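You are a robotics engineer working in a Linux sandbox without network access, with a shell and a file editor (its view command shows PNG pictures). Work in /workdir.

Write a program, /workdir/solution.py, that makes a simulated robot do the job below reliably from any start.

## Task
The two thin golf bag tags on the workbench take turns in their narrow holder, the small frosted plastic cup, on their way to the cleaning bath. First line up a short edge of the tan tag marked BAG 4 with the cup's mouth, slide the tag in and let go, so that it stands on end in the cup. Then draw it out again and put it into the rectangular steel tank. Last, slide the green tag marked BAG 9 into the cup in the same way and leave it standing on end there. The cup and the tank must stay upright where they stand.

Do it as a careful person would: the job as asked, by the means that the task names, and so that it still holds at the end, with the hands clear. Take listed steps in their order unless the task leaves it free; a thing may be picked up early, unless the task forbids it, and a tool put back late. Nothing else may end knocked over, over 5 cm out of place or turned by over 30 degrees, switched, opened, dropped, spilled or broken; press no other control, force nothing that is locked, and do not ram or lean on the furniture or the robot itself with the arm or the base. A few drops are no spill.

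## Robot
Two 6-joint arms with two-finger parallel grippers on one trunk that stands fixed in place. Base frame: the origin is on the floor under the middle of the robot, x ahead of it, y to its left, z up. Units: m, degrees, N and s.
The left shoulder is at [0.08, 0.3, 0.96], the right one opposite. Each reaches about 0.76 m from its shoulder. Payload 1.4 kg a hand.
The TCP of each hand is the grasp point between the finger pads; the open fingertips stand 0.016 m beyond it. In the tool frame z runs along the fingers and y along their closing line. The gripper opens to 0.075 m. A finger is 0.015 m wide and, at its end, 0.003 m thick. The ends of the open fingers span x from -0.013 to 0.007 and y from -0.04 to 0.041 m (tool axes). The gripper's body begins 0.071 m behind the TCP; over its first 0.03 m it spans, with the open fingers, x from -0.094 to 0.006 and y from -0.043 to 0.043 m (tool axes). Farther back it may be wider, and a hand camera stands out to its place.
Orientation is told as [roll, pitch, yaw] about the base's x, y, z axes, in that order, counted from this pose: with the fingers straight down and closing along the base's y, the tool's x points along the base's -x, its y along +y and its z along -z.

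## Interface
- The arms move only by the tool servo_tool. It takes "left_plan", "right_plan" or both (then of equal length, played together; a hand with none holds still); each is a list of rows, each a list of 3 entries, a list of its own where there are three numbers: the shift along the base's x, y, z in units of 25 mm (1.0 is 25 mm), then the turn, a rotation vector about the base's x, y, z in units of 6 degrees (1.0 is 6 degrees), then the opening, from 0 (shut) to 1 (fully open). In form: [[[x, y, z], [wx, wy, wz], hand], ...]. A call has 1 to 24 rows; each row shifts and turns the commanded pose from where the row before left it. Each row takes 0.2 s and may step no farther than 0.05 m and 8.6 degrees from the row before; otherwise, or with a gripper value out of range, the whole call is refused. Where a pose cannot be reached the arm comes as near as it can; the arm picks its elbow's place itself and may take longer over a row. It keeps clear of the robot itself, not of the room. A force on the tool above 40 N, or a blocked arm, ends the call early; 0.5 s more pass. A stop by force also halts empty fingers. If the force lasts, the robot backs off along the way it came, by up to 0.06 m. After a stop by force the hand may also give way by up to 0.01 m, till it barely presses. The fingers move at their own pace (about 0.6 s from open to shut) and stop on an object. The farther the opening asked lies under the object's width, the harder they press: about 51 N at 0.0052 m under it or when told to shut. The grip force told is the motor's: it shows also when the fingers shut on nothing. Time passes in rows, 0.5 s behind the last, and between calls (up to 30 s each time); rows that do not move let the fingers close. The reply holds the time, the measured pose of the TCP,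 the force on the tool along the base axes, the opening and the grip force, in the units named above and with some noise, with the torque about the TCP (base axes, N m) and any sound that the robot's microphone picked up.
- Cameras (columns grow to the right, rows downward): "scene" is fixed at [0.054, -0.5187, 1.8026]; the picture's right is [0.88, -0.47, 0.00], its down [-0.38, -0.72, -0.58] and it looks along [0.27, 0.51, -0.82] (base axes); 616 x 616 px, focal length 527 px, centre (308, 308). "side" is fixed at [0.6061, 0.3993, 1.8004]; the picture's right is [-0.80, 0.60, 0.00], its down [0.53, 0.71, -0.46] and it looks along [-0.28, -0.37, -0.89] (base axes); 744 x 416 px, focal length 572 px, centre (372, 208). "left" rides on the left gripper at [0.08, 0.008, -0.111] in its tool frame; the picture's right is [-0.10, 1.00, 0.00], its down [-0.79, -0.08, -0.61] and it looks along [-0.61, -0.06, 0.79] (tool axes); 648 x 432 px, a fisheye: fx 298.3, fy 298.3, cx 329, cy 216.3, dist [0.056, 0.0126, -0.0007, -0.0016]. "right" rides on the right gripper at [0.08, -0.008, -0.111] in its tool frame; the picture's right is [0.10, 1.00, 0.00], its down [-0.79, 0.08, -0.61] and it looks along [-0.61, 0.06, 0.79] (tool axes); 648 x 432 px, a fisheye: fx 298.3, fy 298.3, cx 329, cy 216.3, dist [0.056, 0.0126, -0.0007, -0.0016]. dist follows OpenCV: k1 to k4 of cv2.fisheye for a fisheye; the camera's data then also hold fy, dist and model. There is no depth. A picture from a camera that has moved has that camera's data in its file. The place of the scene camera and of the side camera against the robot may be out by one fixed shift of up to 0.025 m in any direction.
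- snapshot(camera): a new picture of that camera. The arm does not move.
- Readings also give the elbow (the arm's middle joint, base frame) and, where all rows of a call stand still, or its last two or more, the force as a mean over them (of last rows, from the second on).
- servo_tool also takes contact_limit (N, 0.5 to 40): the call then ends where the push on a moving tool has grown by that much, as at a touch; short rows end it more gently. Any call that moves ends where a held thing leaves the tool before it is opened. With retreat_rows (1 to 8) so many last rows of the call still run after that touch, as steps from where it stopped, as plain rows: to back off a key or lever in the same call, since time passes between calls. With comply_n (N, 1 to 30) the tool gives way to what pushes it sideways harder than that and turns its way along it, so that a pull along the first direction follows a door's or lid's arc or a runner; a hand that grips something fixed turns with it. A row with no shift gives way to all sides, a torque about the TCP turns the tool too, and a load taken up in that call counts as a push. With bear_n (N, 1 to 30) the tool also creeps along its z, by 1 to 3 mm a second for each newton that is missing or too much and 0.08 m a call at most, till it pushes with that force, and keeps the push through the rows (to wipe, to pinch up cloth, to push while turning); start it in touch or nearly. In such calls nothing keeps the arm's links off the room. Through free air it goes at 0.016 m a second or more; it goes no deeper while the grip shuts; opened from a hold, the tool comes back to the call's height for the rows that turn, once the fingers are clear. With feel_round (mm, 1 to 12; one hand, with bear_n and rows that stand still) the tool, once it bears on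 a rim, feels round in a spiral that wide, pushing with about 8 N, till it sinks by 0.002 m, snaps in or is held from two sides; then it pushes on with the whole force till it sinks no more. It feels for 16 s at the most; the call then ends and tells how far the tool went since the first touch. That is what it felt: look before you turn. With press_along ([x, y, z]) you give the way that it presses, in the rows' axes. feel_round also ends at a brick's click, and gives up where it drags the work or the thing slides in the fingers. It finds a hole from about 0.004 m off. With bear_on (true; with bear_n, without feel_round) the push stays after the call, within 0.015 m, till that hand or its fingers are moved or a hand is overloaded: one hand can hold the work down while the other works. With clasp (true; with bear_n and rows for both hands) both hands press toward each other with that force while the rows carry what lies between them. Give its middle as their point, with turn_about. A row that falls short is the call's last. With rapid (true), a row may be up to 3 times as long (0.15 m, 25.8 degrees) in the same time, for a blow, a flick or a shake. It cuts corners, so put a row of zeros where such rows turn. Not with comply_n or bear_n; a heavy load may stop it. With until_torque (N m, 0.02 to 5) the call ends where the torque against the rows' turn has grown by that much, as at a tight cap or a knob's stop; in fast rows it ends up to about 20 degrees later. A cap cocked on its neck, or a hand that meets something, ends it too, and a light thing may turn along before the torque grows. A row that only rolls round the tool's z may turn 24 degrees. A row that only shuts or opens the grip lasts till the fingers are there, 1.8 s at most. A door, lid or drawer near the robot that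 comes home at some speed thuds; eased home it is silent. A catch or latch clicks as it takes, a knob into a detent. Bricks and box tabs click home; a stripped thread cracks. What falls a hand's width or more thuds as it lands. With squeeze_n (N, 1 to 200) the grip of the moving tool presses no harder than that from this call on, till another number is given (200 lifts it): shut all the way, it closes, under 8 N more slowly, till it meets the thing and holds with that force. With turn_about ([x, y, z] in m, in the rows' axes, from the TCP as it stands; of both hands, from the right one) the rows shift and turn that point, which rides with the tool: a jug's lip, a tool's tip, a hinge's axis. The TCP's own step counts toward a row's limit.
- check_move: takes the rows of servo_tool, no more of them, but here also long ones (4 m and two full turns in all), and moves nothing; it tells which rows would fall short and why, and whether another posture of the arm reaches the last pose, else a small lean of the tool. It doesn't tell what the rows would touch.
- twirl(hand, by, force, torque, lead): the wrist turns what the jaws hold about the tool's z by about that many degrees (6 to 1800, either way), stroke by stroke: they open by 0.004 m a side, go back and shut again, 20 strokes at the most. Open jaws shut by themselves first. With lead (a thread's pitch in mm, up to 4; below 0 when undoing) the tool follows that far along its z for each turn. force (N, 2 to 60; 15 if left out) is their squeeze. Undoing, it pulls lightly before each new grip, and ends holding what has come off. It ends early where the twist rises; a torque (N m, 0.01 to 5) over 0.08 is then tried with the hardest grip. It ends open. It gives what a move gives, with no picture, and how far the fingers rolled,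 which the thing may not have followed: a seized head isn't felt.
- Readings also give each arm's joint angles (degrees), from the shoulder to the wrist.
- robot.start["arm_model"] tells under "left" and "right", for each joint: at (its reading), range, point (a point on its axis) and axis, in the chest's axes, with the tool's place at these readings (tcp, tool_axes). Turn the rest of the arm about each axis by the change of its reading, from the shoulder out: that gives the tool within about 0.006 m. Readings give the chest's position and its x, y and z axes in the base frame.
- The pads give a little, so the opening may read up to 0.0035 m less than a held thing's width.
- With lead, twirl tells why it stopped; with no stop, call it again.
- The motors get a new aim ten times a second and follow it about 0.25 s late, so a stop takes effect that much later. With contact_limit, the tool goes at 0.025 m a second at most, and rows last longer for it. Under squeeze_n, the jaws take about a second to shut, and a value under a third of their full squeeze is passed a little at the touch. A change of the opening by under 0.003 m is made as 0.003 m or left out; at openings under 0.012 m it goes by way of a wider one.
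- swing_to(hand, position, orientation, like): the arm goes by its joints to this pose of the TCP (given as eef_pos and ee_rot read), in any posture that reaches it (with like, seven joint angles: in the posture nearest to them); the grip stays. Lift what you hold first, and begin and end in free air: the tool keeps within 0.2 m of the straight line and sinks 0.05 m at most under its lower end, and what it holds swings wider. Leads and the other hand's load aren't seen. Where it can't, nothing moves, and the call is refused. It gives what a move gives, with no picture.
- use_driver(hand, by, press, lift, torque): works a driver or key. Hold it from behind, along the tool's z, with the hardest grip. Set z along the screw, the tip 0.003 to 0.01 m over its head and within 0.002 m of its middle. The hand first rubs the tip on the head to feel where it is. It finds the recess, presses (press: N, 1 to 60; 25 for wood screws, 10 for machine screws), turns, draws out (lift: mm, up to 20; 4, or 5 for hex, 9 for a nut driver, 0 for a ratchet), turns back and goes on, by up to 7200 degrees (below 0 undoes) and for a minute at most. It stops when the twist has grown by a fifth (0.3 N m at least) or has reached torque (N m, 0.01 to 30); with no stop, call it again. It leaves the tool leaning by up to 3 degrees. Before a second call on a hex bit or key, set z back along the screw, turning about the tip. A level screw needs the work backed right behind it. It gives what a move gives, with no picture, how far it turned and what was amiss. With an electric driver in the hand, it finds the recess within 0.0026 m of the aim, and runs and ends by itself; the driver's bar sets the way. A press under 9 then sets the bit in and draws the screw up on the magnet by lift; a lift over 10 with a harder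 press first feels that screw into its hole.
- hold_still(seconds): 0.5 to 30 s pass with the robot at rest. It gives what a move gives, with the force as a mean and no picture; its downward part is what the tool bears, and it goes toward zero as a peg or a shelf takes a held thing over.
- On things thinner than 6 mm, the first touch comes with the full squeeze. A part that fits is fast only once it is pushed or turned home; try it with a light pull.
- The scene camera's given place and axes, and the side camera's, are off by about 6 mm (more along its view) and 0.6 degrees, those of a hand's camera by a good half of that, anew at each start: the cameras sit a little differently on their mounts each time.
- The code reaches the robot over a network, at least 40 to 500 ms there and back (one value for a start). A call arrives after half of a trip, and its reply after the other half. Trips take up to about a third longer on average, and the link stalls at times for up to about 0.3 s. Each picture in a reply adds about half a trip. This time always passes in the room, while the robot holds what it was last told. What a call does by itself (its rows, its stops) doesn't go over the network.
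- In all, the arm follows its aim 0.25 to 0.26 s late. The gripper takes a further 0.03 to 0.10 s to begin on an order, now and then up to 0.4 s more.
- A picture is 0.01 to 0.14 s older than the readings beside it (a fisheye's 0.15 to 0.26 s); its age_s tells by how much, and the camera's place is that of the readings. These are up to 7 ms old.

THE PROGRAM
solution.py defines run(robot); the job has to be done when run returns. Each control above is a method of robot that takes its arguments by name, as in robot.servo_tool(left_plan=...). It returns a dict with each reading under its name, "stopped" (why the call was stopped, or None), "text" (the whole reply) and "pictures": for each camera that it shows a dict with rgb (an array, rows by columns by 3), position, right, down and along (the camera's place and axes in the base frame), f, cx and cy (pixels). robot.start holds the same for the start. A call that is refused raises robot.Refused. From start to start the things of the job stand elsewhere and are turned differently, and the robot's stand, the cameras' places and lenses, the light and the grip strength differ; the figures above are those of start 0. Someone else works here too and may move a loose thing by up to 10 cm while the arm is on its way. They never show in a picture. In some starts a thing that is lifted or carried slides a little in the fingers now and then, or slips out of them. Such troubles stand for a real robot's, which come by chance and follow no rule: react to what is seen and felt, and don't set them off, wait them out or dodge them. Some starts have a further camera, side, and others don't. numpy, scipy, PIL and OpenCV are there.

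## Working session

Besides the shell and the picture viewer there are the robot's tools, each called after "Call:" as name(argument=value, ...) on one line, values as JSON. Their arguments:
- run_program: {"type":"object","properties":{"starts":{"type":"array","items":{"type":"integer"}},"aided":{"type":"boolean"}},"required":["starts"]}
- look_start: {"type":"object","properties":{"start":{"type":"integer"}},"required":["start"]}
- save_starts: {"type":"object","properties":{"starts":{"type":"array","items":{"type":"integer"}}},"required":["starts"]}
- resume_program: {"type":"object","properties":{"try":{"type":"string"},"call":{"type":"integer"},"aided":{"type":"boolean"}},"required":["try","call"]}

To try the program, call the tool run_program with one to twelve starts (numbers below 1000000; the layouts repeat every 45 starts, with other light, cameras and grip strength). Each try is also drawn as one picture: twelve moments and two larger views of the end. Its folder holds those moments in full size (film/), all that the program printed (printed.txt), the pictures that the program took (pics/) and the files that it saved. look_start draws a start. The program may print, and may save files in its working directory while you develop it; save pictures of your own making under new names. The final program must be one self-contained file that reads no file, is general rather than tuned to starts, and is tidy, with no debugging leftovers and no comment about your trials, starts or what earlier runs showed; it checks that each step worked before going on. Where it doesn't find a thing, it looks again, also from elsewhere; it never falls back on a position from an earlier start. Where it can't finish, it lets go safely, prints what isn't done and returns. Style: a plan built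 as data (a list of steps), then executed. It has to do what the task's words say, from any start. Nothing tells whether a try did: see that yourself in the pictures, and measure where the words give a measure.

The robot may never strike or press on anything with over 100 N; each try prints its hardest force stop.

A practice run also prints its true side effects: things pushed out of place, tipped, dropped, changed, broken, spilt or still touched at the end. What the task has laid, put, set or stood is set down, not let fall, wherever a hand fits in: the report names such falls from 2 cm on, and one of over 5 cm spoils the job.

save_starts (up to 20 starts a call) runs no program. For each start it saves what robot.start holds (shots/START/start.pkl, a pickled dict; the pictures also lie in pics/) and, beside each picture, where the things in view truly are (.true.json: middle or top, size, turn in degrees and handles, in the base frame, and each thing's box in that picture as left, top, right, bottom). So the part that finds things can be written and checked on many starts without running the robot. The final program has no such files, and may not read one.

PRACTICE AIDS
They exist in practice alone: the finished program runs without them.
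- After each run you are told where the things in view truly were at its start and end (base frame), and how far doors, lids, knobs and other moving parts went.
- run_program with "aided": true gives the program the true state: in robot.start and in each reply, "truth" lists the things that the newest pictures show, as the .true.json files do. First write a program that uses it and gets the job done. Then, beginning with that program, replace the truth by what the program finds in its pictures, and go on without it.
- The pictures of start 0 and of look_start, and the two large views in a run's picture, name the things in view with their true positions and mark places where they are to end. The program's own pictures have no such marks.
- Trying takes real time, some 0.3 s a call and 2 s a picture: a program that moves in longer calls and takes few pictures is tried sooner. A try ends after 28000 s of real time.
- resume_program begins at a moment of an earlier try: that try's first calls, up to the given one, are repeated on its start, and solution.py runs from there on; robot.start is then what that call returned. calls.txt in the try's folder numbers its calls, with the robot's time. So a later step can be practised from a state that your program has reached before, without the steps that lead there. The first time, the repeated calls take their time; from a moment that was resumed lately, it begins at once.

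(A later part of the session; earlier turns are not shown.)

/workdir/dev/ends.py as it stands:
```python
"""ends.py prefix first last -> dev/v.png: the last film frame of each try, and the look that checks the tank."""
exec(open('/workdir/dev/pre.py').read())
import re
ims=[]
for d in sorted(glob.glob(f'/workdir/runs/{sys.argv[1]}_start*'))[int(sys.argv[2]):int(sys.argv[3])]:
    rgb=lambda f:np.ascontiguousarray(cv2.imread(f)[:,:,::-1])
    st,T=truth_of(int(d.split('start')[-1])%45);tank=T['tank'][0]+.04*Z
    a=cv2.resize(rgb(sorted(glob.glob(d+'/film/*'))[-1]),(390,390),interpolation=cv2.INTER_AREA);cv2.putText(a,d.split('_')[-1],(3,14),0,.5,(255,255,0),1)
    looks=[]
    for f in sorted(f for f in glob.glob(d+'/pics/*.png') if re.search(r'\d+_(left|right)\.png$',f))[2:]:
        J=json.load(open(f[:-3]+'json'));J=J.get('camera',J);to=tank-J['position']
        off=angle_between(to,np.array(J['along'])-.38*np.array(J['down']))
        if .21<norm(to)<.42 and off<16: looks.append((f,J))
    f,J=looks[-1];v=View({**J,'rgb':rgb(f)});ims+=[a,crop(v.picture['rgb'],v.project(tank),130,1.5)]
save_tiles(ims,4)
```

Call:
run_program(starts=[271,275,278,281,284,289,291,296,300,304,306,313])

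```text
start 271: the program ran to its end; ended at 269 s after 171 calls; force stops 0; side effects: none; picture: runs/026_start271/film.png
truly, at the start (base frame, m): bag tag middle [0.371, -0.074, 0.882], turned 119.0 degrees; dosing cup top [0.449, 0.067, 0.884], turned -62.0 degrees; ultrasonic pot top [0.456, 0.245, 0.884], turned -84.0 degrees; bag tag middle [0.475, -0.103, 0.882], turned -48.0 degrees; screw of the shaft vise middle [0.29, -0.57, 0.961], turned to 0.0 degrees (shut 0.0, open 2880.0); lift-out tank of the ultrasonic bath middle [0.456, 0.245, 0.93], turned -84.0 degrees; jaw of the shaft vise middle [0.419, -0.57, 0.944], slid to 0.0 (shut 0.0, open 0.048); wooden shoe brush middle [0.57, 0.3, 0.899], turned -90.0 degrees; clear dosing cup middle [0.449, 0.067, 0.925], turned -62.0 degrees; red ball marker middle [0.476, -0.3, 0.882], turned 90.0 degrees; trolley battery middle [0.57, 0.505, 0.955], turned -90.0 degrees; blow button of the air compressor middle [0.615, -0.365, 0.932], slid to -0.0 (shut 0.0, open 0.003)
truly, at the end (base frame, m): bag tag middle [0.468, 0.231, 0.905], turned 109.0 degrees; dosing cup top [0.449, 0.066, 0.884], turned -61.0 degrees; ultrasonic pot top [0.456, 0.245, 0.884], turned -84.0 degrees; bag tag middle [0.448, 0.067, 0.926], turned 149.0 degrees; screw of the shaft vise middle [0.29, -0.57, 0.961], turned to 0.0 degrees (shut 0.0, open 2880.0); jaw of the shaft vise middle [0.419, -0.57, 0.944], slid to 0.0 (shut 0.0, open 0.048); trolley battery middle [0.57, 0.505, 0.955], turned -90.0 degrees; lift-out tank of the ultrasonic bath middle [0.456, 0.245, 0.93], turned -84.0 degrees; red ball marker middle [0.476, -0.3, 0.882], turned 90.0 degrees; trolley battery middle [0.57, 0.675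, 0.955], turned -90.0 degrees
truly, parts that move: screw of the shaft vise turns from 0 (shut) to 2880 (open) degrees: 0 at the start, 0 to 0 on the way, 0 at the end; jaw of the shaft vise slides from 0 (shut) to 48 (open) mm: 0 at the start, 0 to 0 on the way, 0 at the end; blow button of the air compressor slides from 0 (shut) to 3 (open) mm: -0 at the start, -0 to -0 on the way, -0 at the end; power switch of the battery charger turns from -7 (shut) to 7 (open) degrees: -7 at the start, -7 to -7 on the way, -7 at the end
pick up the tan tag
stand the tan tag in the cup
draw the tan tag out of the cup
put the tan tag into the tank
pick up the green tag
  trouble: the left arm stopped: stopped in row 5 (left hand): the held thing left the tool; the commanded pose is now the measured one
pick up the green tag
stand the green tag in the cup
Done.

start 275: the program ran to its end; ended at 307 s after 183 calls; force stops 0; side effects: none; picture: runs/026_start275/film.png
truly, at the start (base frame, m): bag tag middle [0.379, 0.097, 0.882], turned -176.0 degrees; dosing cup top [0.478, 0.101, 0.884], turned -101.0 degrees; ultrasonic pot top [0.396, 0.394, 0.884], turned -145.0 degrees; bag tag middle [0.523, -0.06, 0.882], turned -172.0 degrees; screw of the shaft vise middle [0.29, -0.57, 0.961], turned to 0.0 degrees (shut 0.0, open 2880.0); lift-out tank of the ultrasonic bath middle [0.396, 0.394, 0.93], turned -145.0 degrees; jaw of the shaft vise middle [0.419, -0.57, 0.944], slid to 0.0 (shut 0.0, open 0.048); clear dosing cup middle [0.478, 0.101, 0.925], turned -101.0 degrees; wooden shoe brush middle [0.57, 0.3, 0.899], turned -90.0 degrees; trolley battery middle [0.57, 0.505, 0.955], turned -90.0 degrees; blow button of the air compressor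 middle [0.615, -0.365, 0.932], slid to -0.0 (shut 0.0, open 0.003); red ball marker middle [0.52, -0.167, 0.882], turned 90.0 degrees
truly, at the end (base frame, m): bag tag middle [0.403, 0.416, 0.905], turned -146.0 degrees; dosing cup top [0.479, 0.099, 0.884], turned -101.0 degrees; ultrasonic pot top [0.396, 0.394, 0.884], turned -145.0 degrees; bag tag middle [0.48, 0.097, 0.926], turned -132.0 degrees; screw of the shaft vise middle [0.29, -0.57, 0.961], turned to 0.0 degrees (shut 0.0, open 2880.0); jaw of the shaft vise middle [0.419, -0.57, 0.944], slid to 0.0 (shut 0.0, open 0.048); lift-out tank of the ultrasonic bath middle [0.396, 0.394, 0.93], turned -145.0 degrees; trolley battery middle [0.57, 0.505, 0.955], turned -90.0 degrees; trolley battery middle [0.57, 0.675, 0.955], turned -90.0 degrees
truly, parts that move: screw of the shaft vise turns from 0 (shut) to 2880 (open) degrees: 0 at the start, 0 to 0 on the way, 0 at the end; jaw of the shaft vise slides from 0 (shut) to 48 (open) mm: 0 at the start, 0 to 0 on the way, 0 at the end; blow button of the air compressor slides from 0 (shut) to 3 (open) mm: -0 at the start, -0 to -0 on the way, -0 at the end; power switch of the battery charger turns from -7 (shut) to 7 (open) degrees: -7 at the start, -7 to -7 on the way, -7 at the end; start button of the shoe dryer slides from 0 (shut) to 3 (open) mm: -0 at the start, -0 to -0 on the way, -0 at the end; orange tees drawer of the parts cabinet slides from 0 (shut) to 110 (open) mm: 0 at the start, 0 to 0 on the way, 0 at the end; green tees drawer of the parts cabinet slides from 0 (shut) to 110 (open) mm: 0 at the start, 0 to 0 on the way, 0 at the end
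pick up the tan tag
  trouble: the tan tag is not seen under the hand
pick up the tan tag
stand the tan tag in the cup
draw the tan tag out of the cup
put the tan tag into the tank
pick up the green tag
stand the green tag in the cup
Done.

start 278: the program ran to its end; ended at 341 s after 199 calls; force stops 0; side effects: none; picture: runs/026_start278/film.png
truly, at the start (base frame, m): bag tag middle [0.389, -0.063, 0.882], turned -168.0 degrees; dosing cup top [0.497, -0.109, 0.884], turned -12.0 degrees; ultrasonic pot top [0.4, 0.272, 0.884], turned -162.0 degrees; bag tag middle [0.508, -0.215, 0.882], turned -14.0 degrees; lift-out tank of the ultrasonic bath middle [0.4, 0.272, 0.93], turned -162.0 degrees; screw of the shaft vise middle [0.29, -0.67, 0.961], turned to 0.0 degrees (shut 0.0, open 2880.0); jaw of the shaft vise middle [0.419, -0.67, 0.944], slid to 0.0 (shut 0.0, open 0.048); trolley battery middle [0.57, 0.405, 0.955], turned -90.0 degrees; wooden shoe brush middle [0.57, 0.2, 0.899], turned -90.0 degrees; red ball marker middle [0.52, -0.301, 0.882], turned 90.0 degrees; trolley battery middle [0.57, 0.575, 0.955], turned -90.0 degrees; blow button of the air compressor middle [0.615, -0.465, 0.932], slid to -0.0 (shut 0.0, open 0.003)
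truly, at the end (base frame, m): dosing cup top [0.5, -0.109, 0.884], turned -11.0 degrees; ultrasonic pot top [0.4, 0.272, 0.884], turned -162.0 degrees; bag tag middle [0.497, -0.11, 0.926], turned -156.0 degrees; screw of the shaft vise middle [0.29, -0.67, 0.961], turned to 0.0 degrees (shut 0.0, open 2880.0); jaw of the shaft vise middle [0.419, -0.67, 0.944], slid to 0.0 (shut 0.0, open 0.048); lift-out tank of the ultrasonic bath middle [0.4, 0.272, 0.93], turned -162.0 degrees; trolley battery middle [0.57, 0.575, 0.955], turned -90.0 degrees; start button of the shoe dryer middle [0.493, 0.718, 0.915], slid to -0.0 (shut 0.0, open 0.003); trolley battery middle [0.57, 0.405, 0.955], turned -90.0 degrees
truly, parts that move: screw of the shaft vise turns from 0 (shut) to 2880 (open) degrees: 0 at the start, 0 to 0 on the way, 0 at the end; jaw of the shaft vise slides from 0 (shut) to 48 (open) mm: 0 at the start, 0 to 0 on the way, 0 at the end; blow button of the air compressor slides from 0 (shut) to 3 (open) mm: -0 at the start, -0 to -0 on the way, -0 at the end; start button of the shoe dryer slides from 0 (shut) to 3 (open) mm: -0 at the start, -0 to -0 on the way, -0 at the end; black tees drawer of the parts cabinet slides from 0 (shut) to 110 (open) mm: 0 at the start, 0 to 0 on the way, 0 at the end; orange tees drawer of the parts cabinet slides from 0 (shut) to 110 (open) mm: 0 at the start, 0 to 0 on the way, 0 at the end; green tees drawer of the parts cabinet slides from 0 (shut) to 110 (open) mm: 0 at the start, 0 to 0 on the way, 0 at the end; power switch of the battery charger turns from -7 (shut) to 7 (open) degrees: -7 at the start, -7 to -7 on the way, -7 at the end
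pick up the tan tag
stand the tan tag in the cup
  trouble: the left arm stopped: stopped in row 13 (left hand): the held thing left the tool; the commanded pose is now the measured one
pick up the tan tag
stand the tan tag in the cup
draw the tan tag out of the cup
put the tan tag into the tank
pick up the green tag
stand the green tag in the cup
Done.

start 281: the program ran to its end; ended at 278 s after 170 calls; force stops 0; side effects: none; picture: runs/026_start281/film.png
truly, at the start (base frame, m): bag tag middle [0.343, -0.125, 0.882], turned -56.0 degrees; dosing cup top [0.49, 0.039, 0.884], turned 109.0 degrees; ultrasonic pot top [0.404, 0.272, 0.884], turned -124.0 degrees; bag tag middle [0.547, -0.177, 0.882], turned -130.0 degrees; lift-out tank of the ultrasonic bath middle [0.404, 0.272, 0.93], turned -124.0 degrees; trolley battery middle [0.57, 0.305, 0.955], turned -90.0 degrees; trolley battery middle [0.57, 0.475, 0.955], turned -90.0 degrees; screw of the shaft vise middle [0.29, -0.77, 0.961], turned to 0.0 degrees (shut 0.0, open 2880.0); clear dosing cup middle [0.49, 0.039, 0.925], turned 109.0 degrees; red ball marker middle [0.52, -0.333, 0.882], turned 90.0 degrees; wooden shoe brush middle [0.57, 0.1, 0.899], turned -90.0 degrees; jaw of the shaft vise middle [0.419, -0.77, 0.944], slid to 0.0 (shut 0.0, open 0.048); start button of the shoe dryer middle [0.493, 0.618, 0.915], slid to -0.0 (shut 0.0, open 0.003); blow button of the air compressor middle [0.615, -0.565, 0.932], slid to -0.0 (shut 0.0, open 0.003); power switch of the battery charger middle [0.693, 0.395, 0.905], turned to -7.0 degrees (shut -7.0, open 7.0)
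truly, at the end (base frame, m): bag tag middle [0.381, 0.264, 0.905], turned -127.0 degrees; dosing cup top [0.491, 0.04, 0.884], turned 108.0 degrees; ultrasonic pot top [0.404, 0.272, 0.884], turned -124.0 degrees; bag tag middle [0.488, 0.037, 0.926], turned -142.0 degrees; screw of the shaft vise middle [0.29, -0.77, 0.961], turned to 0.0 degrees (shut 0.0, open 2880.0); jaw of the shaft vise middle [0.419, -0.77, 0.944], slid to 0.0 (shut 0.0, open 0.048); lift-out tank of the ultrasonic bath middle [0.404, 0.272, 0.93], turned -124.0 degrees; door of the shoe dryer middle [0.514, 0.775, 1.066], turned to 0.0 degrees (shut 0.0, open 90.0); trolley battery middle [0.57, 0.475, 0.955], turned -90.0 degrees; red ball marker middle [0.52, -0.333, 0.882], turned 90.0 degrees
truly, parts that move: screw of the shaft vise turns from 0 (shut) to 2880 (open) degrees: 0 at the start, 0 to 0 on the way, 0 at the end; jaw of the shaft vise slides from 0 (shut) to 48 (open) mm: 0 at the start, 0 to 0 on the way, 0 at the end; start button of the shoe dryer slides from 0 (shut) to 3 (open) mm: -0 at the start, -0 to -0 on the way, -0 at the end; blow button of the air compressor slides from 0 (shut) to 3 (open) mm: -0 at the start, -0 to -0 on the way, -0 at the end; power switch of the battery charger turns from -7 (shut) to 7 (open) degrees: -7 at the start, -7 to -7 on the way, -7 at the end; door of the shoe dryer turns from 0 (shut) to 90 (open) degrees: 0 at the start, 0 to 0 on the way, 0 at the end; yellow tees drawer of the parts cabinet slides from 0 (shut) to 110 (open) mm: 0 at the start, 0 to 0 on the way, 0 at the end; green tees drawer of the parts cabinet slides from 0 (shut) to 110 (open) mm: 0 at the start, 0 to 0 on the way, 0 at the end
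pick up the tan tag
  trouble: the tan tag is not seen under the hand
pick up the tan tag
stand the tan tag in the cup
draw the tan tag out of the cup
put the tan tag into the tank
pick up the green tag
stand the green tag in the cup
Done.

start 284: the program ran to its end; ended at 297 s after 184 calls; force stops 0; side effects: none; picture: runs/026_start284/film.png
truly, at the start (base frame, m): bag tag middle [0.547, -0.1, 0.882], turned -21.0 degrees; dosing cup top [0.528, 0.06, 0.884], turned -18.0 degrees; ultrasonic pot top [0.395, 0.221, 0.884], turned 92.0 degrees; bag tag middle [0.479, -0.23, 0.882], turned -124.0 degrees; lift-out tank of the ultrasonic bath middle [0.395, 0.221, 0.93], turned 92.0 degrees; red ball marker middle [0.57, -0.273, 0.882], turned 90.0 degrees; trolley battery middle [0.62, 0.355, 0.955], turned -90.0 degrees; trolley battery middle [0.62, 0.525, 0.955], turned -90.0 degrees; start button of the shoe dryer middle [0.543, 0.668, 0.915], slid to -0.0 (shut 0.0, open 0.003); clear dosing cup middle [0.528, 0.06, 0.925], turned -18.0 degrees; wooden shoe brush middle [0.62, 0.15, 0.899], turned -90.0 degrees; blow button of the air compressor middle [0.665, -0.515, 0.932], slid to -0.0 (shut 0.0, open 0.003); power switch of the air compressor middle [0.503, 0.31, 0.525], turned to -7.0 degrees (shut -7.0, open 7.0); screw of the shaft vise middle [0.34, -0.72, 0.961], turned to 0.0 degrees (shut 0.0, open 2880.0)
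truly, at the end (base frame, m): bag tag middle [0.383, 0.208, 0.905], turned -82.0 degrees; dosing cup top [0.531, 0.057, 0.884], turned -17.0 degrees; ultrasonic pot top [0.395, 0.221, 0.884], turned 92.0 degrees; bag tag middle [0.53, 0.056, 0.926], turned 36.0 degrees; screw of the shaft vise middle [0.34, -0.72, 0.961], turned to 0.0 degrees (shut 0.0, open 2880.0); jaw of the shaft vise middle [0.469, -0.72, 0.944], slid to 0.0 (shut 0.0, open 0.048); lift-out tank of the ultrasonic bath middle [0.395, 0.221, 0.93], turned 92.0 degrees; start button of the shoe dryer middle [0.543, 0.668, 0.915], slid to -0.0 (shut 0.0, open 0.003)
truly, parts that move: start button of the shoe dryer slides from 0 (shut) to 3 (open) mm: -0 at the start, -0 to -0 on the way, -0 at the end; blow button of the air compressor slides from 0 (shut) to 3 (open) mm: -0 at the start, -0 to -0 on the way, -0 at the end; power switch of the air compressor turns from -7 (shut) to 7 (open) degrees: -7 at the start, -7 to -7 on the way, -7 at the end; screw of the shaft vise turns from 0 (shut) to 2880 (open) degrees: 0 at the start, 0 to 0 on the way, 0 at the end; yellow tees drawer of the parts cabinet slides from 0 (shut) to 110 (open) mm: 0 at the start, 0 to 0 on the way, 0 at the end; green tees drawer of the parts cabinet slides from 0 (shut) to 110 (open) mm: 0 at the start, 0 to 0 on the way, 0 at the end; jaw of the shaft vise slides from 0 (shut) to 48 (open) mm: 0 at the start, 0 to 0 on the way, 0 at the end
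pick up the tan tag
stand the tan tag in the cup
draw the tan tag out of the cup
put the tan tag into the tank
pick up the green tag
stand the green tag in the cup
Done.

start 289: the program ran to its end; ended at 258 s after 169 calls; force stops 0; side effects: none; picture: runs/026_start289/film.png
truly, at the start (base frame, m): bag tag middle [0.48, -0.248, 0.882], turned 35.0 degrees; dosing cup top [0.505, -0.103, 0.884], turned -91.0 degrees; ultrasonic pot top [0.5, 0.009, 0.884], turned -174.0 degrees; bag tag middle [0.426, -0.381, 0.882], turned 7.0 degrees; screw of the shaft vise middle [0.29, -0.57, 0.961], turned to 0.0 degrees (shut 0.0, open 2880.0); jaw of the shaft vise middle [0.419, -0.57, 0.944], slid to 0.0 (shut 0.0, open 0.048); wooden shoe brush middle [0.57, 0.3, 0.899], turned -90.0 degrees; red ball marker middle [0.52, -0.45, 0.882], turned 90.0 degrees; trolley battery middle [0.57, 0.505, 0.955], turned -90.0 degrees; lift-out tank of the ultrasonic bath middle [0.5, 0.009, 0.93], turned -174.0 degrees; blow button of the air compressor middle [0.615, -0.365, 0.932], slid to -0.0 (shut 0.0, open 0.003)
truly, at the end (base frame, m): bag tag middle [0.54, 0.007, 0.905], turned -81.0 degrees; dosing cup top [0.505, -0.104, 0.884], turned -91.0 degrees; ultrasonic pot top [0.5, 0.009, 0.884], turned -174.0 degrees; bag tag middle [0.5, -0.106, 0.926], turned 23.0 degrees; screw of the shaft vise middle [0.29, -0.57, 0.961], turned to 0.0 degrees (shut 0.0, open 2880.0); jaw of the shaft vise middle [0.419, -0.57, 0.944], slid to 0.0 (shut 0.0, open 0.048); trolley battery middle [0.57, 0.505, 0.955], turned -90.0 degrees; red ball marker middle [0.52, -0.45, 0.882], turned 90.0 degrees; trolley battery middle [0.57, 0.675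, 0.955], turned -90.0 degrees
truly, parts that move: screw of the shaft vise turns from 0 (shut) to 2880 (open) degrees: 0 at the start, 0 to 0 on the way, 0 at the end; jaw of the shaft vise slides from 0 (shut) to 48 (open) mm: 0 at the start, 0 to 0 on the way, 0 at the end; blow button of the air compressor slides from 0 (shut) to 3 (open) mm: -0 at the start, -0 to -0 on the way, -0 at the end; black tees drawer of the parts cabinet slides from 0 (shut) to 110 (open) mm: 0 at the start, 0 to 0 on the way, 0 at the end; orange tees drawer of the parts cabinet slides from 0 (shut) to 110 (open) mm: 0 at the start, 0 to 0 on the way, 0 at the end; tan tees drawer of the parts cabinet slides from 0 (shut) to 110 (open) mm: 0 at the start, 0 to 0 on the way, 0 at the end; green tees drawer of the parts cabinet slides from 0 (shut) to 110 (open) mm: 0 at the start, 0 to 0 on the way, 0 at the end
pick up the tan tag
stand the tan tag in the cup
draw the tan tag out of the cup
put the tan tag into the tank
pick up the green tag
stand the green tag in the cup
Done.

start 291: the program ran to its end; ended at 243 s after 131 calls; force stops 0; side effects: none; picture: runs/026_start291/film.png
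truly, at the start (base frame, m): bag tag middle [0.426, -0.08, 0.882], turned 90.0 degrees; dosing cup top [0.501, 0.05, 0.884], turned -146.0 degrees; ultrasonic pot top [0.371, 0.236, 0.884], turned 117.0 degrees; bag tag middle [0.431, -0.225, 0.882], turned 123.0 degrees; screw of the shaft vise middle [0.29, -0.57, 0.961], turned to 0.0 degrees (shut 0.0, open 2880.0); lift-out tank of the ultrasonic bath middle [0.371, 0.236, 0.93], turned 117.0 degrees; jaw of the shaft vise middle [0.419, -0.57, 0.944], slid to 0.0 (shut 0.0, open 0.048); wooden shoe brush middle [0.57, 0.3, 0.899], turned -90.0 degrees; red ball marker middle [0.451, -0.3, 0.882], turned 90.0 degrees; clear dosing cup middle [0.501, 0.05, 0.925], turned -146.0 degrees; trolley battery middle [0.57, 0.505, 0.955], turned -90.0 degrees; blow button of the air compressor middle [0.615, -0.365, 0.932], slid to -0.0 (shut 0.0, open 0.003)
truly, at the end (base frame, m): dosing cup top [0.501, 0.049, 0.884], turned -146.0 degrees; ultrasonic pot top [0.371, 0.236, 0.884], turned 117.0 degrees; bag tag middle [0.5, 0.049, 0.926], turned -144.0 degrees; screw of the shaft vise middle [0.29, -0.57, 0.961], turned to 0.0 degrees (shut 0.0, open 2880.0); jaw of the shaft vise middle [0.419, -0.57, 0.944], slid to 0.0 (shut 0.0, open 0.048); lift-out tank of the ultrasonic bath middle [0.371, 0.236, 0.93], turned 117.0 degrees; trolley battery middle [0.57, 0.505, 0.955], turned -90.0 degrees; red ball marker middle [0.451, -0.3, 0.882], turned 90.0 degrees; trolley battery middle [0.57, 0.675, 0.955], turned -90.0 degrees
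truly, parts that move: screw of the shaft vise turns from 0 (shut) to 2880 (open) degrees: 0 at the start, 0 to 0 on the way, 0 at the end; jaw of the shaft vise slides from 0 (shut) to 48 (open) mm: 0 at the start, 0 to 0 on the way, 0 at the end; blow button of the air compressor slides from 0 (shut) to 3 (open) mm: -0 at the start, -0 to -0 on the way, -0 at the end; orange tees drawer of the parts cabinet slides from 0 (shut) to 110 (open) mm: 0 at the start, 0 to 0 on the way, 0 at the end; black tees drawer of the parts cabinet slides from 0 (shut) to 110 (open) mm: 0 at the start, 0 to 0 on the way, 0 at the end; green tees drawer of the parts cabinet slides from 0 (shut) to 110 (open) mm: 0 at the start, 0 to 0 on the way, 0 at the end; orange markers drawer of the parts cabinet slides from 0 (shut) to 110 (open) mm: 0 at the start, 0 to 0 on the way, 0 at the end
pick up the tan tag
stand the tan tag in the cup
draw the tan tag out of the cup
put the tan tag into the tank
pick up the green tag
stand the green tag in the cup
Done.

start 296: the program ran to its end; ended at 345 s after 192 calls; force stops 0; side effects: none; picture: runs/026_start296/film.png
truly, at the start (base frame, m): bag tag middle [0.507, -0.2, 0.882], turned 178.0 degrees; dosing cup top [0.479, -0.115, 0.884], turned -121.0 degrees; ultrasonic pot top [0.437, 0.155, 0.884], turned 6.0 degrees; bag tag middle [0.554, -0.323, 0.882], turned -142.0 degrees; lift-out tank of the ultrasonic bath middle [0.437, 0.155, 0.93], turned 6.0 degrees; clear dosing cup middle [0.479, -0.115, 0.925], turned -121.0 degrees; red ball marker middle [0.57, -0.42, 0.882], turned 90.0 degrees; trolley battery middle [0.62, 0.355, 0.955], turned -90.0 degrees; wooden shoe brush middle [0.62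, 0.15, 0.899], turned -90.0 degrees; trolley battery middle [0.62, 0.525, 0.955], turned -90.0 degrees; power switch of the air compressor middle [0.503, 0.31, 0.525], turned to -7.0 degrees (shut -7.0, open 7.0); blow button of the air compressor middle [0.665, -0.515, 0.932], slid to -0.0 (shut 0.0, open 0.003); screw of the shaft vise middle [0.34, -0.72, 0.961], turned to 0.0 degrees (shut 0.0, open 2880.0); start button of the shoe dryer middle [0.543, 0.668, 0.915], slid to -0.0 (shut 0.0, open 0.003)
truly, at the end (base frame, m): bag tag middle [0.442, 0.137, 0.905], turned -178.0 degrees; dosing cup top [0.479, -0.115, 0.884], turned -121.0 degrees; ultrasonic pot top [0.437, 0.155, 0.884], turned 6.0 degrees; bag tag middle [0.477, -0.114, 0.926], turned 26.0 degrees; screw of the shaft vise middle [0.34, -0.72, 0.961], turned to 0.0 degrees (shut 0.0, open 2880.0); jaw of the shaft vise middle [0.469, -0.72, 0.944], slid to 0.0 (shut 0.0, open 0.048); start button of the shoe dryer middle [0.543, 0.668, 0.915], slid to -0.0 (shut 0.0, open 0.003)
truly, parts that move: power switch of the air compressor turns from -7 (shut) to 7 (open) degrees: -7 at the start, -7 to -7 on the way, -7 at the end; blow button of the air compressor slides from 0 (shut) to 3 (open) mm: -0 at the start, -0 to -0 on the way, -0 at the end; screw of the shaft vise turns from 0 (shut) to 2880 (open) degrees: 0 at the start, 0 to 0 on the way, 0 at the end; start button of the shoe dryer slides from 0 (shut) to 3 (open) mm: -0 at the start, -0 to -0 on the way, -0 at the end; jaw of the shaft vise slides from 0 (shut) to 48 (open) mm: 0 at the start, 0 to 0 on the way, 0 at the end; power switch of the battery charger turns from -7 (shut) to 7 (open) degrees: -7 at the start, -7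 to -7 on the way, -7 at the end
pick up the tan tag
  trouble: the tan tag is not seen under the hand
pick up the tan tag
stand the tan tag in the cup
draw the tan tag out of the cup
put the tan tag into the tank
pick up the green tag
stand the green tag in the cup
Done.

start 300: the program ran to its end; ended at 228 s after 151 calls; force stops 0; side effects: none; picture: runs/026_start300/film.png
truly, at the start (base frame, m): bag tag middle [0.418, -0.188, 0.882], turned 138.0 degrees; dosing cup top [0.491, 0.163, 0.884], turned -23.0 degrees; ultrasonic pot top [0.501, 0.338, 0.884], turned -6.0 degrees; bag tag middle [0.523, -0.056, 0.882], turned -67.0 degrees; screw of the shaft vise middle [0.29, -0.37, 0.961], turned to 0.0 degrees (shut 0.0, open 2880.0); jaw of the shaft vise middle [0.419, -0.37, 0.944], slid to 0.0 (shut 0.0, open 0.048); lift-out tank of the ultrasonic bath middle [0.501, 0.338, 0.93], turned -6.0 degrees; clear dosing cup middle [0.491, 0.163, 0.925], turned -23.0 degrees; wooden shoe brush middle [0.57, 0.5, 0.899], turned -90.0 degrees; red ball marker middle [0.52, -0.239, 0.882], turned 90.0 degrees; power switch of the shoe buffer middle [0.593, -0.67, 0.97], turned to -7.0 degrees (shut -7.0, open 7.0); polishing cloth middle [0.702, 0.268, 0.883], its own corners [[0.603, 0.371, 0.884], [0.597, 0.174, 0.883], [0.796, 0.168, 0.883], [0.802, 0.365, 0.884]], 100% lying open
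truly, at the end (base frame, m): bag tag middle [0.497, 0.327, 0.905], turned -31.0 degrees; dosing cup top [0.491, 0.165, 0.884], turned -24.0 degrees; ultrasonic pot top [0.501, 0.338, 0.884], turned -6.0 degrees; bag tag middle [0.491, 0.166, 0.926], turned 160.0 degrees; screw of the shaft vise middle [0.29, -0.37, 0.961], turned to 0.0 degrees (shut 0.0, open 2880.0); jaw of the shaft vise middle [0.419, -0.37, 0.944], slid to 0.0 (shut 0.0, open 0.048); lift-out tank of the ultrasonic bath middle [0.501, 0.338, 0.93], turned -6.0 degrees; wooden shoe brush middle [0.57, 0.5, 0.899], turned -90.0 degrees; trolley battery middle [0.57, 0.705, 0.955], turned -90.0 degrees; power switch of the shoe buffer middle [0.593, -0.67, 0.97], turned to -7.0 degrees (shut -7.0, open 7.0)
truly, parts that move: screw of the shaft vise turns from 0 (shut) to 2880 (open) degrees: 0 at the start, 0 to 0 on the way, 0 at the end; jaw of the shaft vise slides from 0 (shut) to 48 (open) mm: 0 at the start, 0 to 0 on the way, 0 at the end; power switch of the shoe buffer turns from -7 (shut) to 7 (open) degrees: -7 at the start, -7 to -7 on the way, -7 at the end; blow button of the air compressor slides from 0 (shut) to 3 (open) mm: -0 at the start, -0 to -0 on the way, -0 at the end; black tees drawer of the parts cabinet slides from 0 (shut) to 110 (open) mm: 0 at the start, 0 to 0 on the way, 0 at the end; tan tees drawer of the parts cabinet slides from 0 (shut) to 110 (open) mm: 0 at the start, 0 to 0 on the way, 0 at the end; orange tees drawer of the parts cabinet slides from 0 (shut) to 110 (open) mm: 0 at the start, 0 to 0 on the way, 0 at the end
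pick up the tan tag
stand the tan tag in the cup
draw the tan tag out of the cup
put the tan tag into the tank
pick up the green tag
stand the green tag in the cup
Done.

start 304: the program ran to its end; ended at 289 s after 170 calls; force stops 0; side effects: none; picture: runs/026_start304/film.png
truly, at the start (base frame, m): bag tag middle [0.386, -0.104, 0.882], turned 57.0 degrees; dosing cup top [0.537, 0.042, 0.884], turned 166.0 degrees; ultrasonic pot top [0.493, 0.222, 0.884], turned 148.0 degrees; bag tag middle [0.456, -0.244, 0.882], turned 4.0 degrees; screw of the shaft vise middle [0.29, -0.47, 0.961], turned to 0.0 degrees (shut 0.0, open 2880.0); jaw of the shaft vise middle [0.419, -0.47, 0.944], slid to 0.0 (shut 0.0, open 0.048); lift-out tank of the ultrasonic bath middle [0.493, 0.222, 0.93], turned 148.0 degrees; wooden shoe brush middle [0.57, 0.4, 0.899], turned -90.0 degrees; red ball marker middle [0.52, -0.302, 0.882], turned 90.0 degrees; clear dosing cup middle [0.537, 0.042, 0.925], turned 166.0 degrees; trolley battery middle [0.57, 0.605, 0.955], turned -90.0 degrees; blow button of the air compressor middle [0.615, -0.265, 0.932], slid to -0.0 (shut 0.0, open 0.003); polishing cloth middle [0.702, 0.168, 0.883], its own corners [[0.603, 0.271, 0.884], [0.597, 0.074, 0.883], [0.796, 0.068, 0.883], [0.802, 0.265, 0.884]], 100% lying open
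truly, at the end (base frame, m): bag tag middle [0.518, 0.226, 0.905], turned -31.0 degrees; dosing cup top [0.534, 0.042, 0.884], turned 166.0 degrees; ultrasonic pot top [0.493, 0.222, 0.884], turned 148.0 degrees; bag tag middle [0.533, 0.042, 0.926], turned -156.0 degrees; screw of the shaft vise middle [0.29, -0.47, 0.961], turned to 0.0 degrees (shut 0.0, open 2880.0); jaw of the shaft vise middle [0.419, -0.47, 0.944], slid to 0.0 (shut 0.0, open 0.048); trolley battery middle [0.57, 0.605, 0.955], turned -90.0 degrees; wooden shoe brush middle [0.57, 0.4, 0.899], turned -90.0 degrees
truly, parts that move: screw of the shaft vise turns from 0 (shut) to 2880 (open) degrees: 0 at the start, 0 to 0 on the way, 0 at the end; jaw of the shaft vise slides from 0 (shut) to 48 (open) mm: 0 at the start, 0 to 0 on the way, 0 at the end; blow button of the air compressor slides from 0 (shut) to 3 (open) mm: -0 at the start, -0 to -0 on the way, -0 at the end; black tees drawer of the parts cabinet slides from 0 (shut) to 110 (open) mm: 0 at the start, 0 to 0 on the way, 0 at the end; orange tees drawer of the parts cabinet slides from 0 (shut) to 110 (open) mm: 0 at the start, 0 to 0 on the way, 0 at the end; green tees drawer of the parts cabinet slides from 0 (shut) to 110 (open) mm: 0 at the start, 0 to 0 on the way, 0 at the end; yellow tees drawer of the parts cabinet slides from 0 (shut) to 110 (open) mm: 0 at the start, 0 to 0 on the way, 0 at the end; tan tees drawer of the parts cabinet slides from 0 (shut) to 110 (open) mm: 0 at the start, 0 to 0 on the way, 0 at the end
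pick up the tan tag
stand the tan tag in the cup
draw the tan tag out of the cup
put the tan tag into the tank
pick up the green tag
stand the green tag in the cup
Done.

start 306: the program ran to its end; ended at 305 s after 175 calls; force stops 0; side effects: none; picture: runs/026_start306/film.png
truly, at the start (base frame, m): bag tag middle [0.384, -0.274, 0.882], turned 35.0 degrees; dosing cup top [0.537, -0.29, 0.884], turned 158.0 degrees; ultrasonic pot top [0.445, -0.041, 0.884], turned -37.0 degrees; bag tag middle [0.511, -0.403, 0.882], turned -69.0 degrees; screw of the shaft vise middle [0.29, -0.62, 0.961], turned to 0.0 degrees (shut 0.0, open 2880.0); jaw of the shaft vise middle [0.419, -0.62, 0.944], slid to 0.0 (shut 0.0, open 0.048); wooden shoe brush middle [0.57, 0.25, 0.899], turned -90.0 degrees; trolley battery middle [0.57, 0.455, 0.955], turned -90.0 degrees; red ball marker middle [0.52, -0.515, 0.882], turned 90.0 degrees; clear dosing cup middle [0.537, -0.29, 0.925], turned 158.0 degrees; lift-out tank of the ultrasonic bath middle [0.445, -0.041, 0.93], turned -37.0 degrees; blow button of the air compressor middle [0.615, -0.415, 0.932], slid to -0.0 (shut 0.0, open 0.003); trolley battery middle [0.57, 0.625, 0.955], turned -90.0 degrees
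truly, at the end (base frame, m): bag tag middle [0.434, -0.011, 0.905], turned -45.0 degrees; dosing cup top [0.538, -0.288, 0.884], turned 158.0 degrees; ultrasonic pot top [0.445, -0.041, 0.884], turned -37.0 degrees; bag tag middle [0.535, -0.288, 0.926], turned 2.0 degrees; screw of the shaft vise middle [0.29, -0.62, 0.961], turned to 0.0 degrees (shut 0.0, open 2880.0); jaw of the shaft vise middle [0.419, -0.62, 0.944], slid to 0.0 (shut 0.0, open 0.048); trolley battery middle [0.57, 0.455, 0.955], turned -90.0 degrees; red ball marker middle [0.52, -0.515, 0.882], turned 90.0 degrees; trolley battery middle [0.57, 0.625, 0.955], turned -90.0 degrees; start button of the shoe dryer middle [0.493, 0.768, 0.915], slid to -0.0 (shut 0.0, open 0.003)
truly, parts that move: screw of the shaft vise turns from 0 (shut) to 2880 (open) degrees: 0 at the start, 0 to 0 on the way, 0 at the end; jaw of the shaft vise slides from 0 (shut) to 48 (open) mm: 0 at the start, 0 to 0 on the way, 0 at the end; blow button of the air compressor slides from 0 (shut) to 3 (open) mm: -0 at the start, -0 to -0 on the way, -0 at the end; start button of the shoe dryer slides from 0 (shut) to 3 (open) mm: -0 at the start, -0 to -0 on the way, -0 at the end; tan tees drawer of the parts cabinet slides from 0 (shut) to 110 (open) mm: 0 at the start, 0 to 0 on the way, 0 at the end; black tees drawer of the parts cabinet slides from 0 (shut) to 110 (open) mm: 0 at the start, 0 to 0 on the way, 0 at the end; tan markers drawer of the parts cabinet slides from 0 (shut) to 110 (open) mm: 0 at the start, 0 to 0 on the way, 0 at the end
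pick up the tan tag
stand the tan tag in the cup
draw the tan tag out of the cup
put the tan tag into the tank
pick up the green tag
stand the green tag in the cup
Done.

start 313: the program ran to its end; ended at 307 s after 202 calls; force stops 0; side effects: none; picture: runs/026_start313/film.png
truly, at the start (base frame, m): bag tag middle [0.446, -0.152, 0.882], turned -131.0 degrees; dosing cup top [0.565, -0.09, 0.884], turned -13.0 degrees; ultrasonic pot top [0.424, 0.075, 0.884], turned 37.0 degrees; bag tag middle [0.569, -0.171, 0.882], turned -176.0 degrees; lift-out tank of the ultrasonic bath middle [0.424, 0.075, 0.93], turned 37.0 degrees; red ball marker middle [0.57, -0.32, 0.882], turned 90.0 degrees; trolley battery middle [0.62, 0.355, 0.955], turned -90.0 degrees; clear dosing cup middle [0.565, -0.09, 0.925], turned -13.0 degrees; wooden shoe brush middle [0.62, 0.15, 0.899], turned -90.0 degrees; trolley battery middle [0.62, 0.525, 0.955], turned -90.0 degrees; power switch of the air compressor middle [0.503, 0.31, 0.525], turned to -7.0 degrees (shut -7.0, open 7.0); blow button of the air compressor middle [0.665, -0.515, 0.932], slid to -0.0 (shut 0.0, open 0.003); screw of the shaft vise middle [0.34, -0.72, 0.961], turned to 0.0 degrees (shut 0.0, open 2880.0); start button of the shoe dryer middle [0.543, 0.668, 0.915], slid to -0.0 (shut 0.0, open 0.003)
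truly, at the end (base frame, m): bag tag middle [0.418, 0.075, 0.905], turned 130.0 degrees; dosing cup top [0.564, -0.089, 0.884], turned -12.0 degrees; ultrasonic pot top [0.424, 0.075, 0.884], turned 37.0 degrees; bag tag middle [0.563, -0.089, 0.926], turned 18.0 degrees; screw of the shaft vise middle [0.34, -0.72, 0.961], turned to 0.0 degrees (shut 0.0, open 2880.0); jaw of the shaft vise middle [0.469, -0.72, 0.944], slid to 0.0 (shut 0.0, open 0.048); start button of the shoe dryer middle [0.543, 0.668, 0.915], slid to -0.0 (shut 0.0, open 0.003)
truly, parts that move: power switch of the air compressor turns from -7 (shut) to 7 (open) degrees: -7 at the start, -7 to -7 on the way, -7 at the end; blow button of the air compressor slides from 0 (shut) to 3 (open) mm: -0 at the start, -0 to -0 on the way, -0 at the end; screw of the shaft vise turns from 0 (shut) to 2880 (open) degrees: 0 at the start, 0 to 0 on the way, 0 at the end; start button of the shoe dryer slides from 0 (shut) to 3 (open) mm: -0 at the start, -0 to -0 on the way, -0 at the end; orange tees drawer of the parts cabinet slides from 0 (shut) to 110 (open) mm: 0 at the start, 0 to 0 on the way, 0 at the end; green tees drawer of the parts cabinet slides from 0 (shut) to 110 (open) mm: 0 at the start, 0 to 0 on the way, 0 at the end; yellow tees drawer of the parts cabinet slides from 0 (shut) to 110 (open) mm: 0 at the start, 0 to 0 on the way, 0 at the end; black tees drawer of the parts cabinet slides from 0 (shut) to 110 (open) mm: 0 at the start, 0 to 0 on the way, 0 at the end
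pick up the tan tag
stand the tan tag in the cup
draw the tan tag out of the cup
put the tan tag into the tank
pick up the green tag
  trouble: the green tag is not seen under the hand
pick up the green tag
stand the green tag in the cup
Done.
```

```bash
cd /workdir && python dev/ends.py 026 0 6 && cp dev/v.png dev/v0.png && python dev/ends.py 026 6 12 && cp dev/v.png dev/v1.png; ls runs/026_start278 runs/026_start278/film
```

```text
runs/026_start278:
calls.txt
film
film.png
pics
printed.txt
solution.py

runs/026_start278/film:
00_0s.png
01_28s.png
02_54s.png
03_66s.png
04_88s.png
05_115s.png
06_149s.png
07_184s.png
08_223s.png
09_250s.png
10_295s.png
11_341s.png
```

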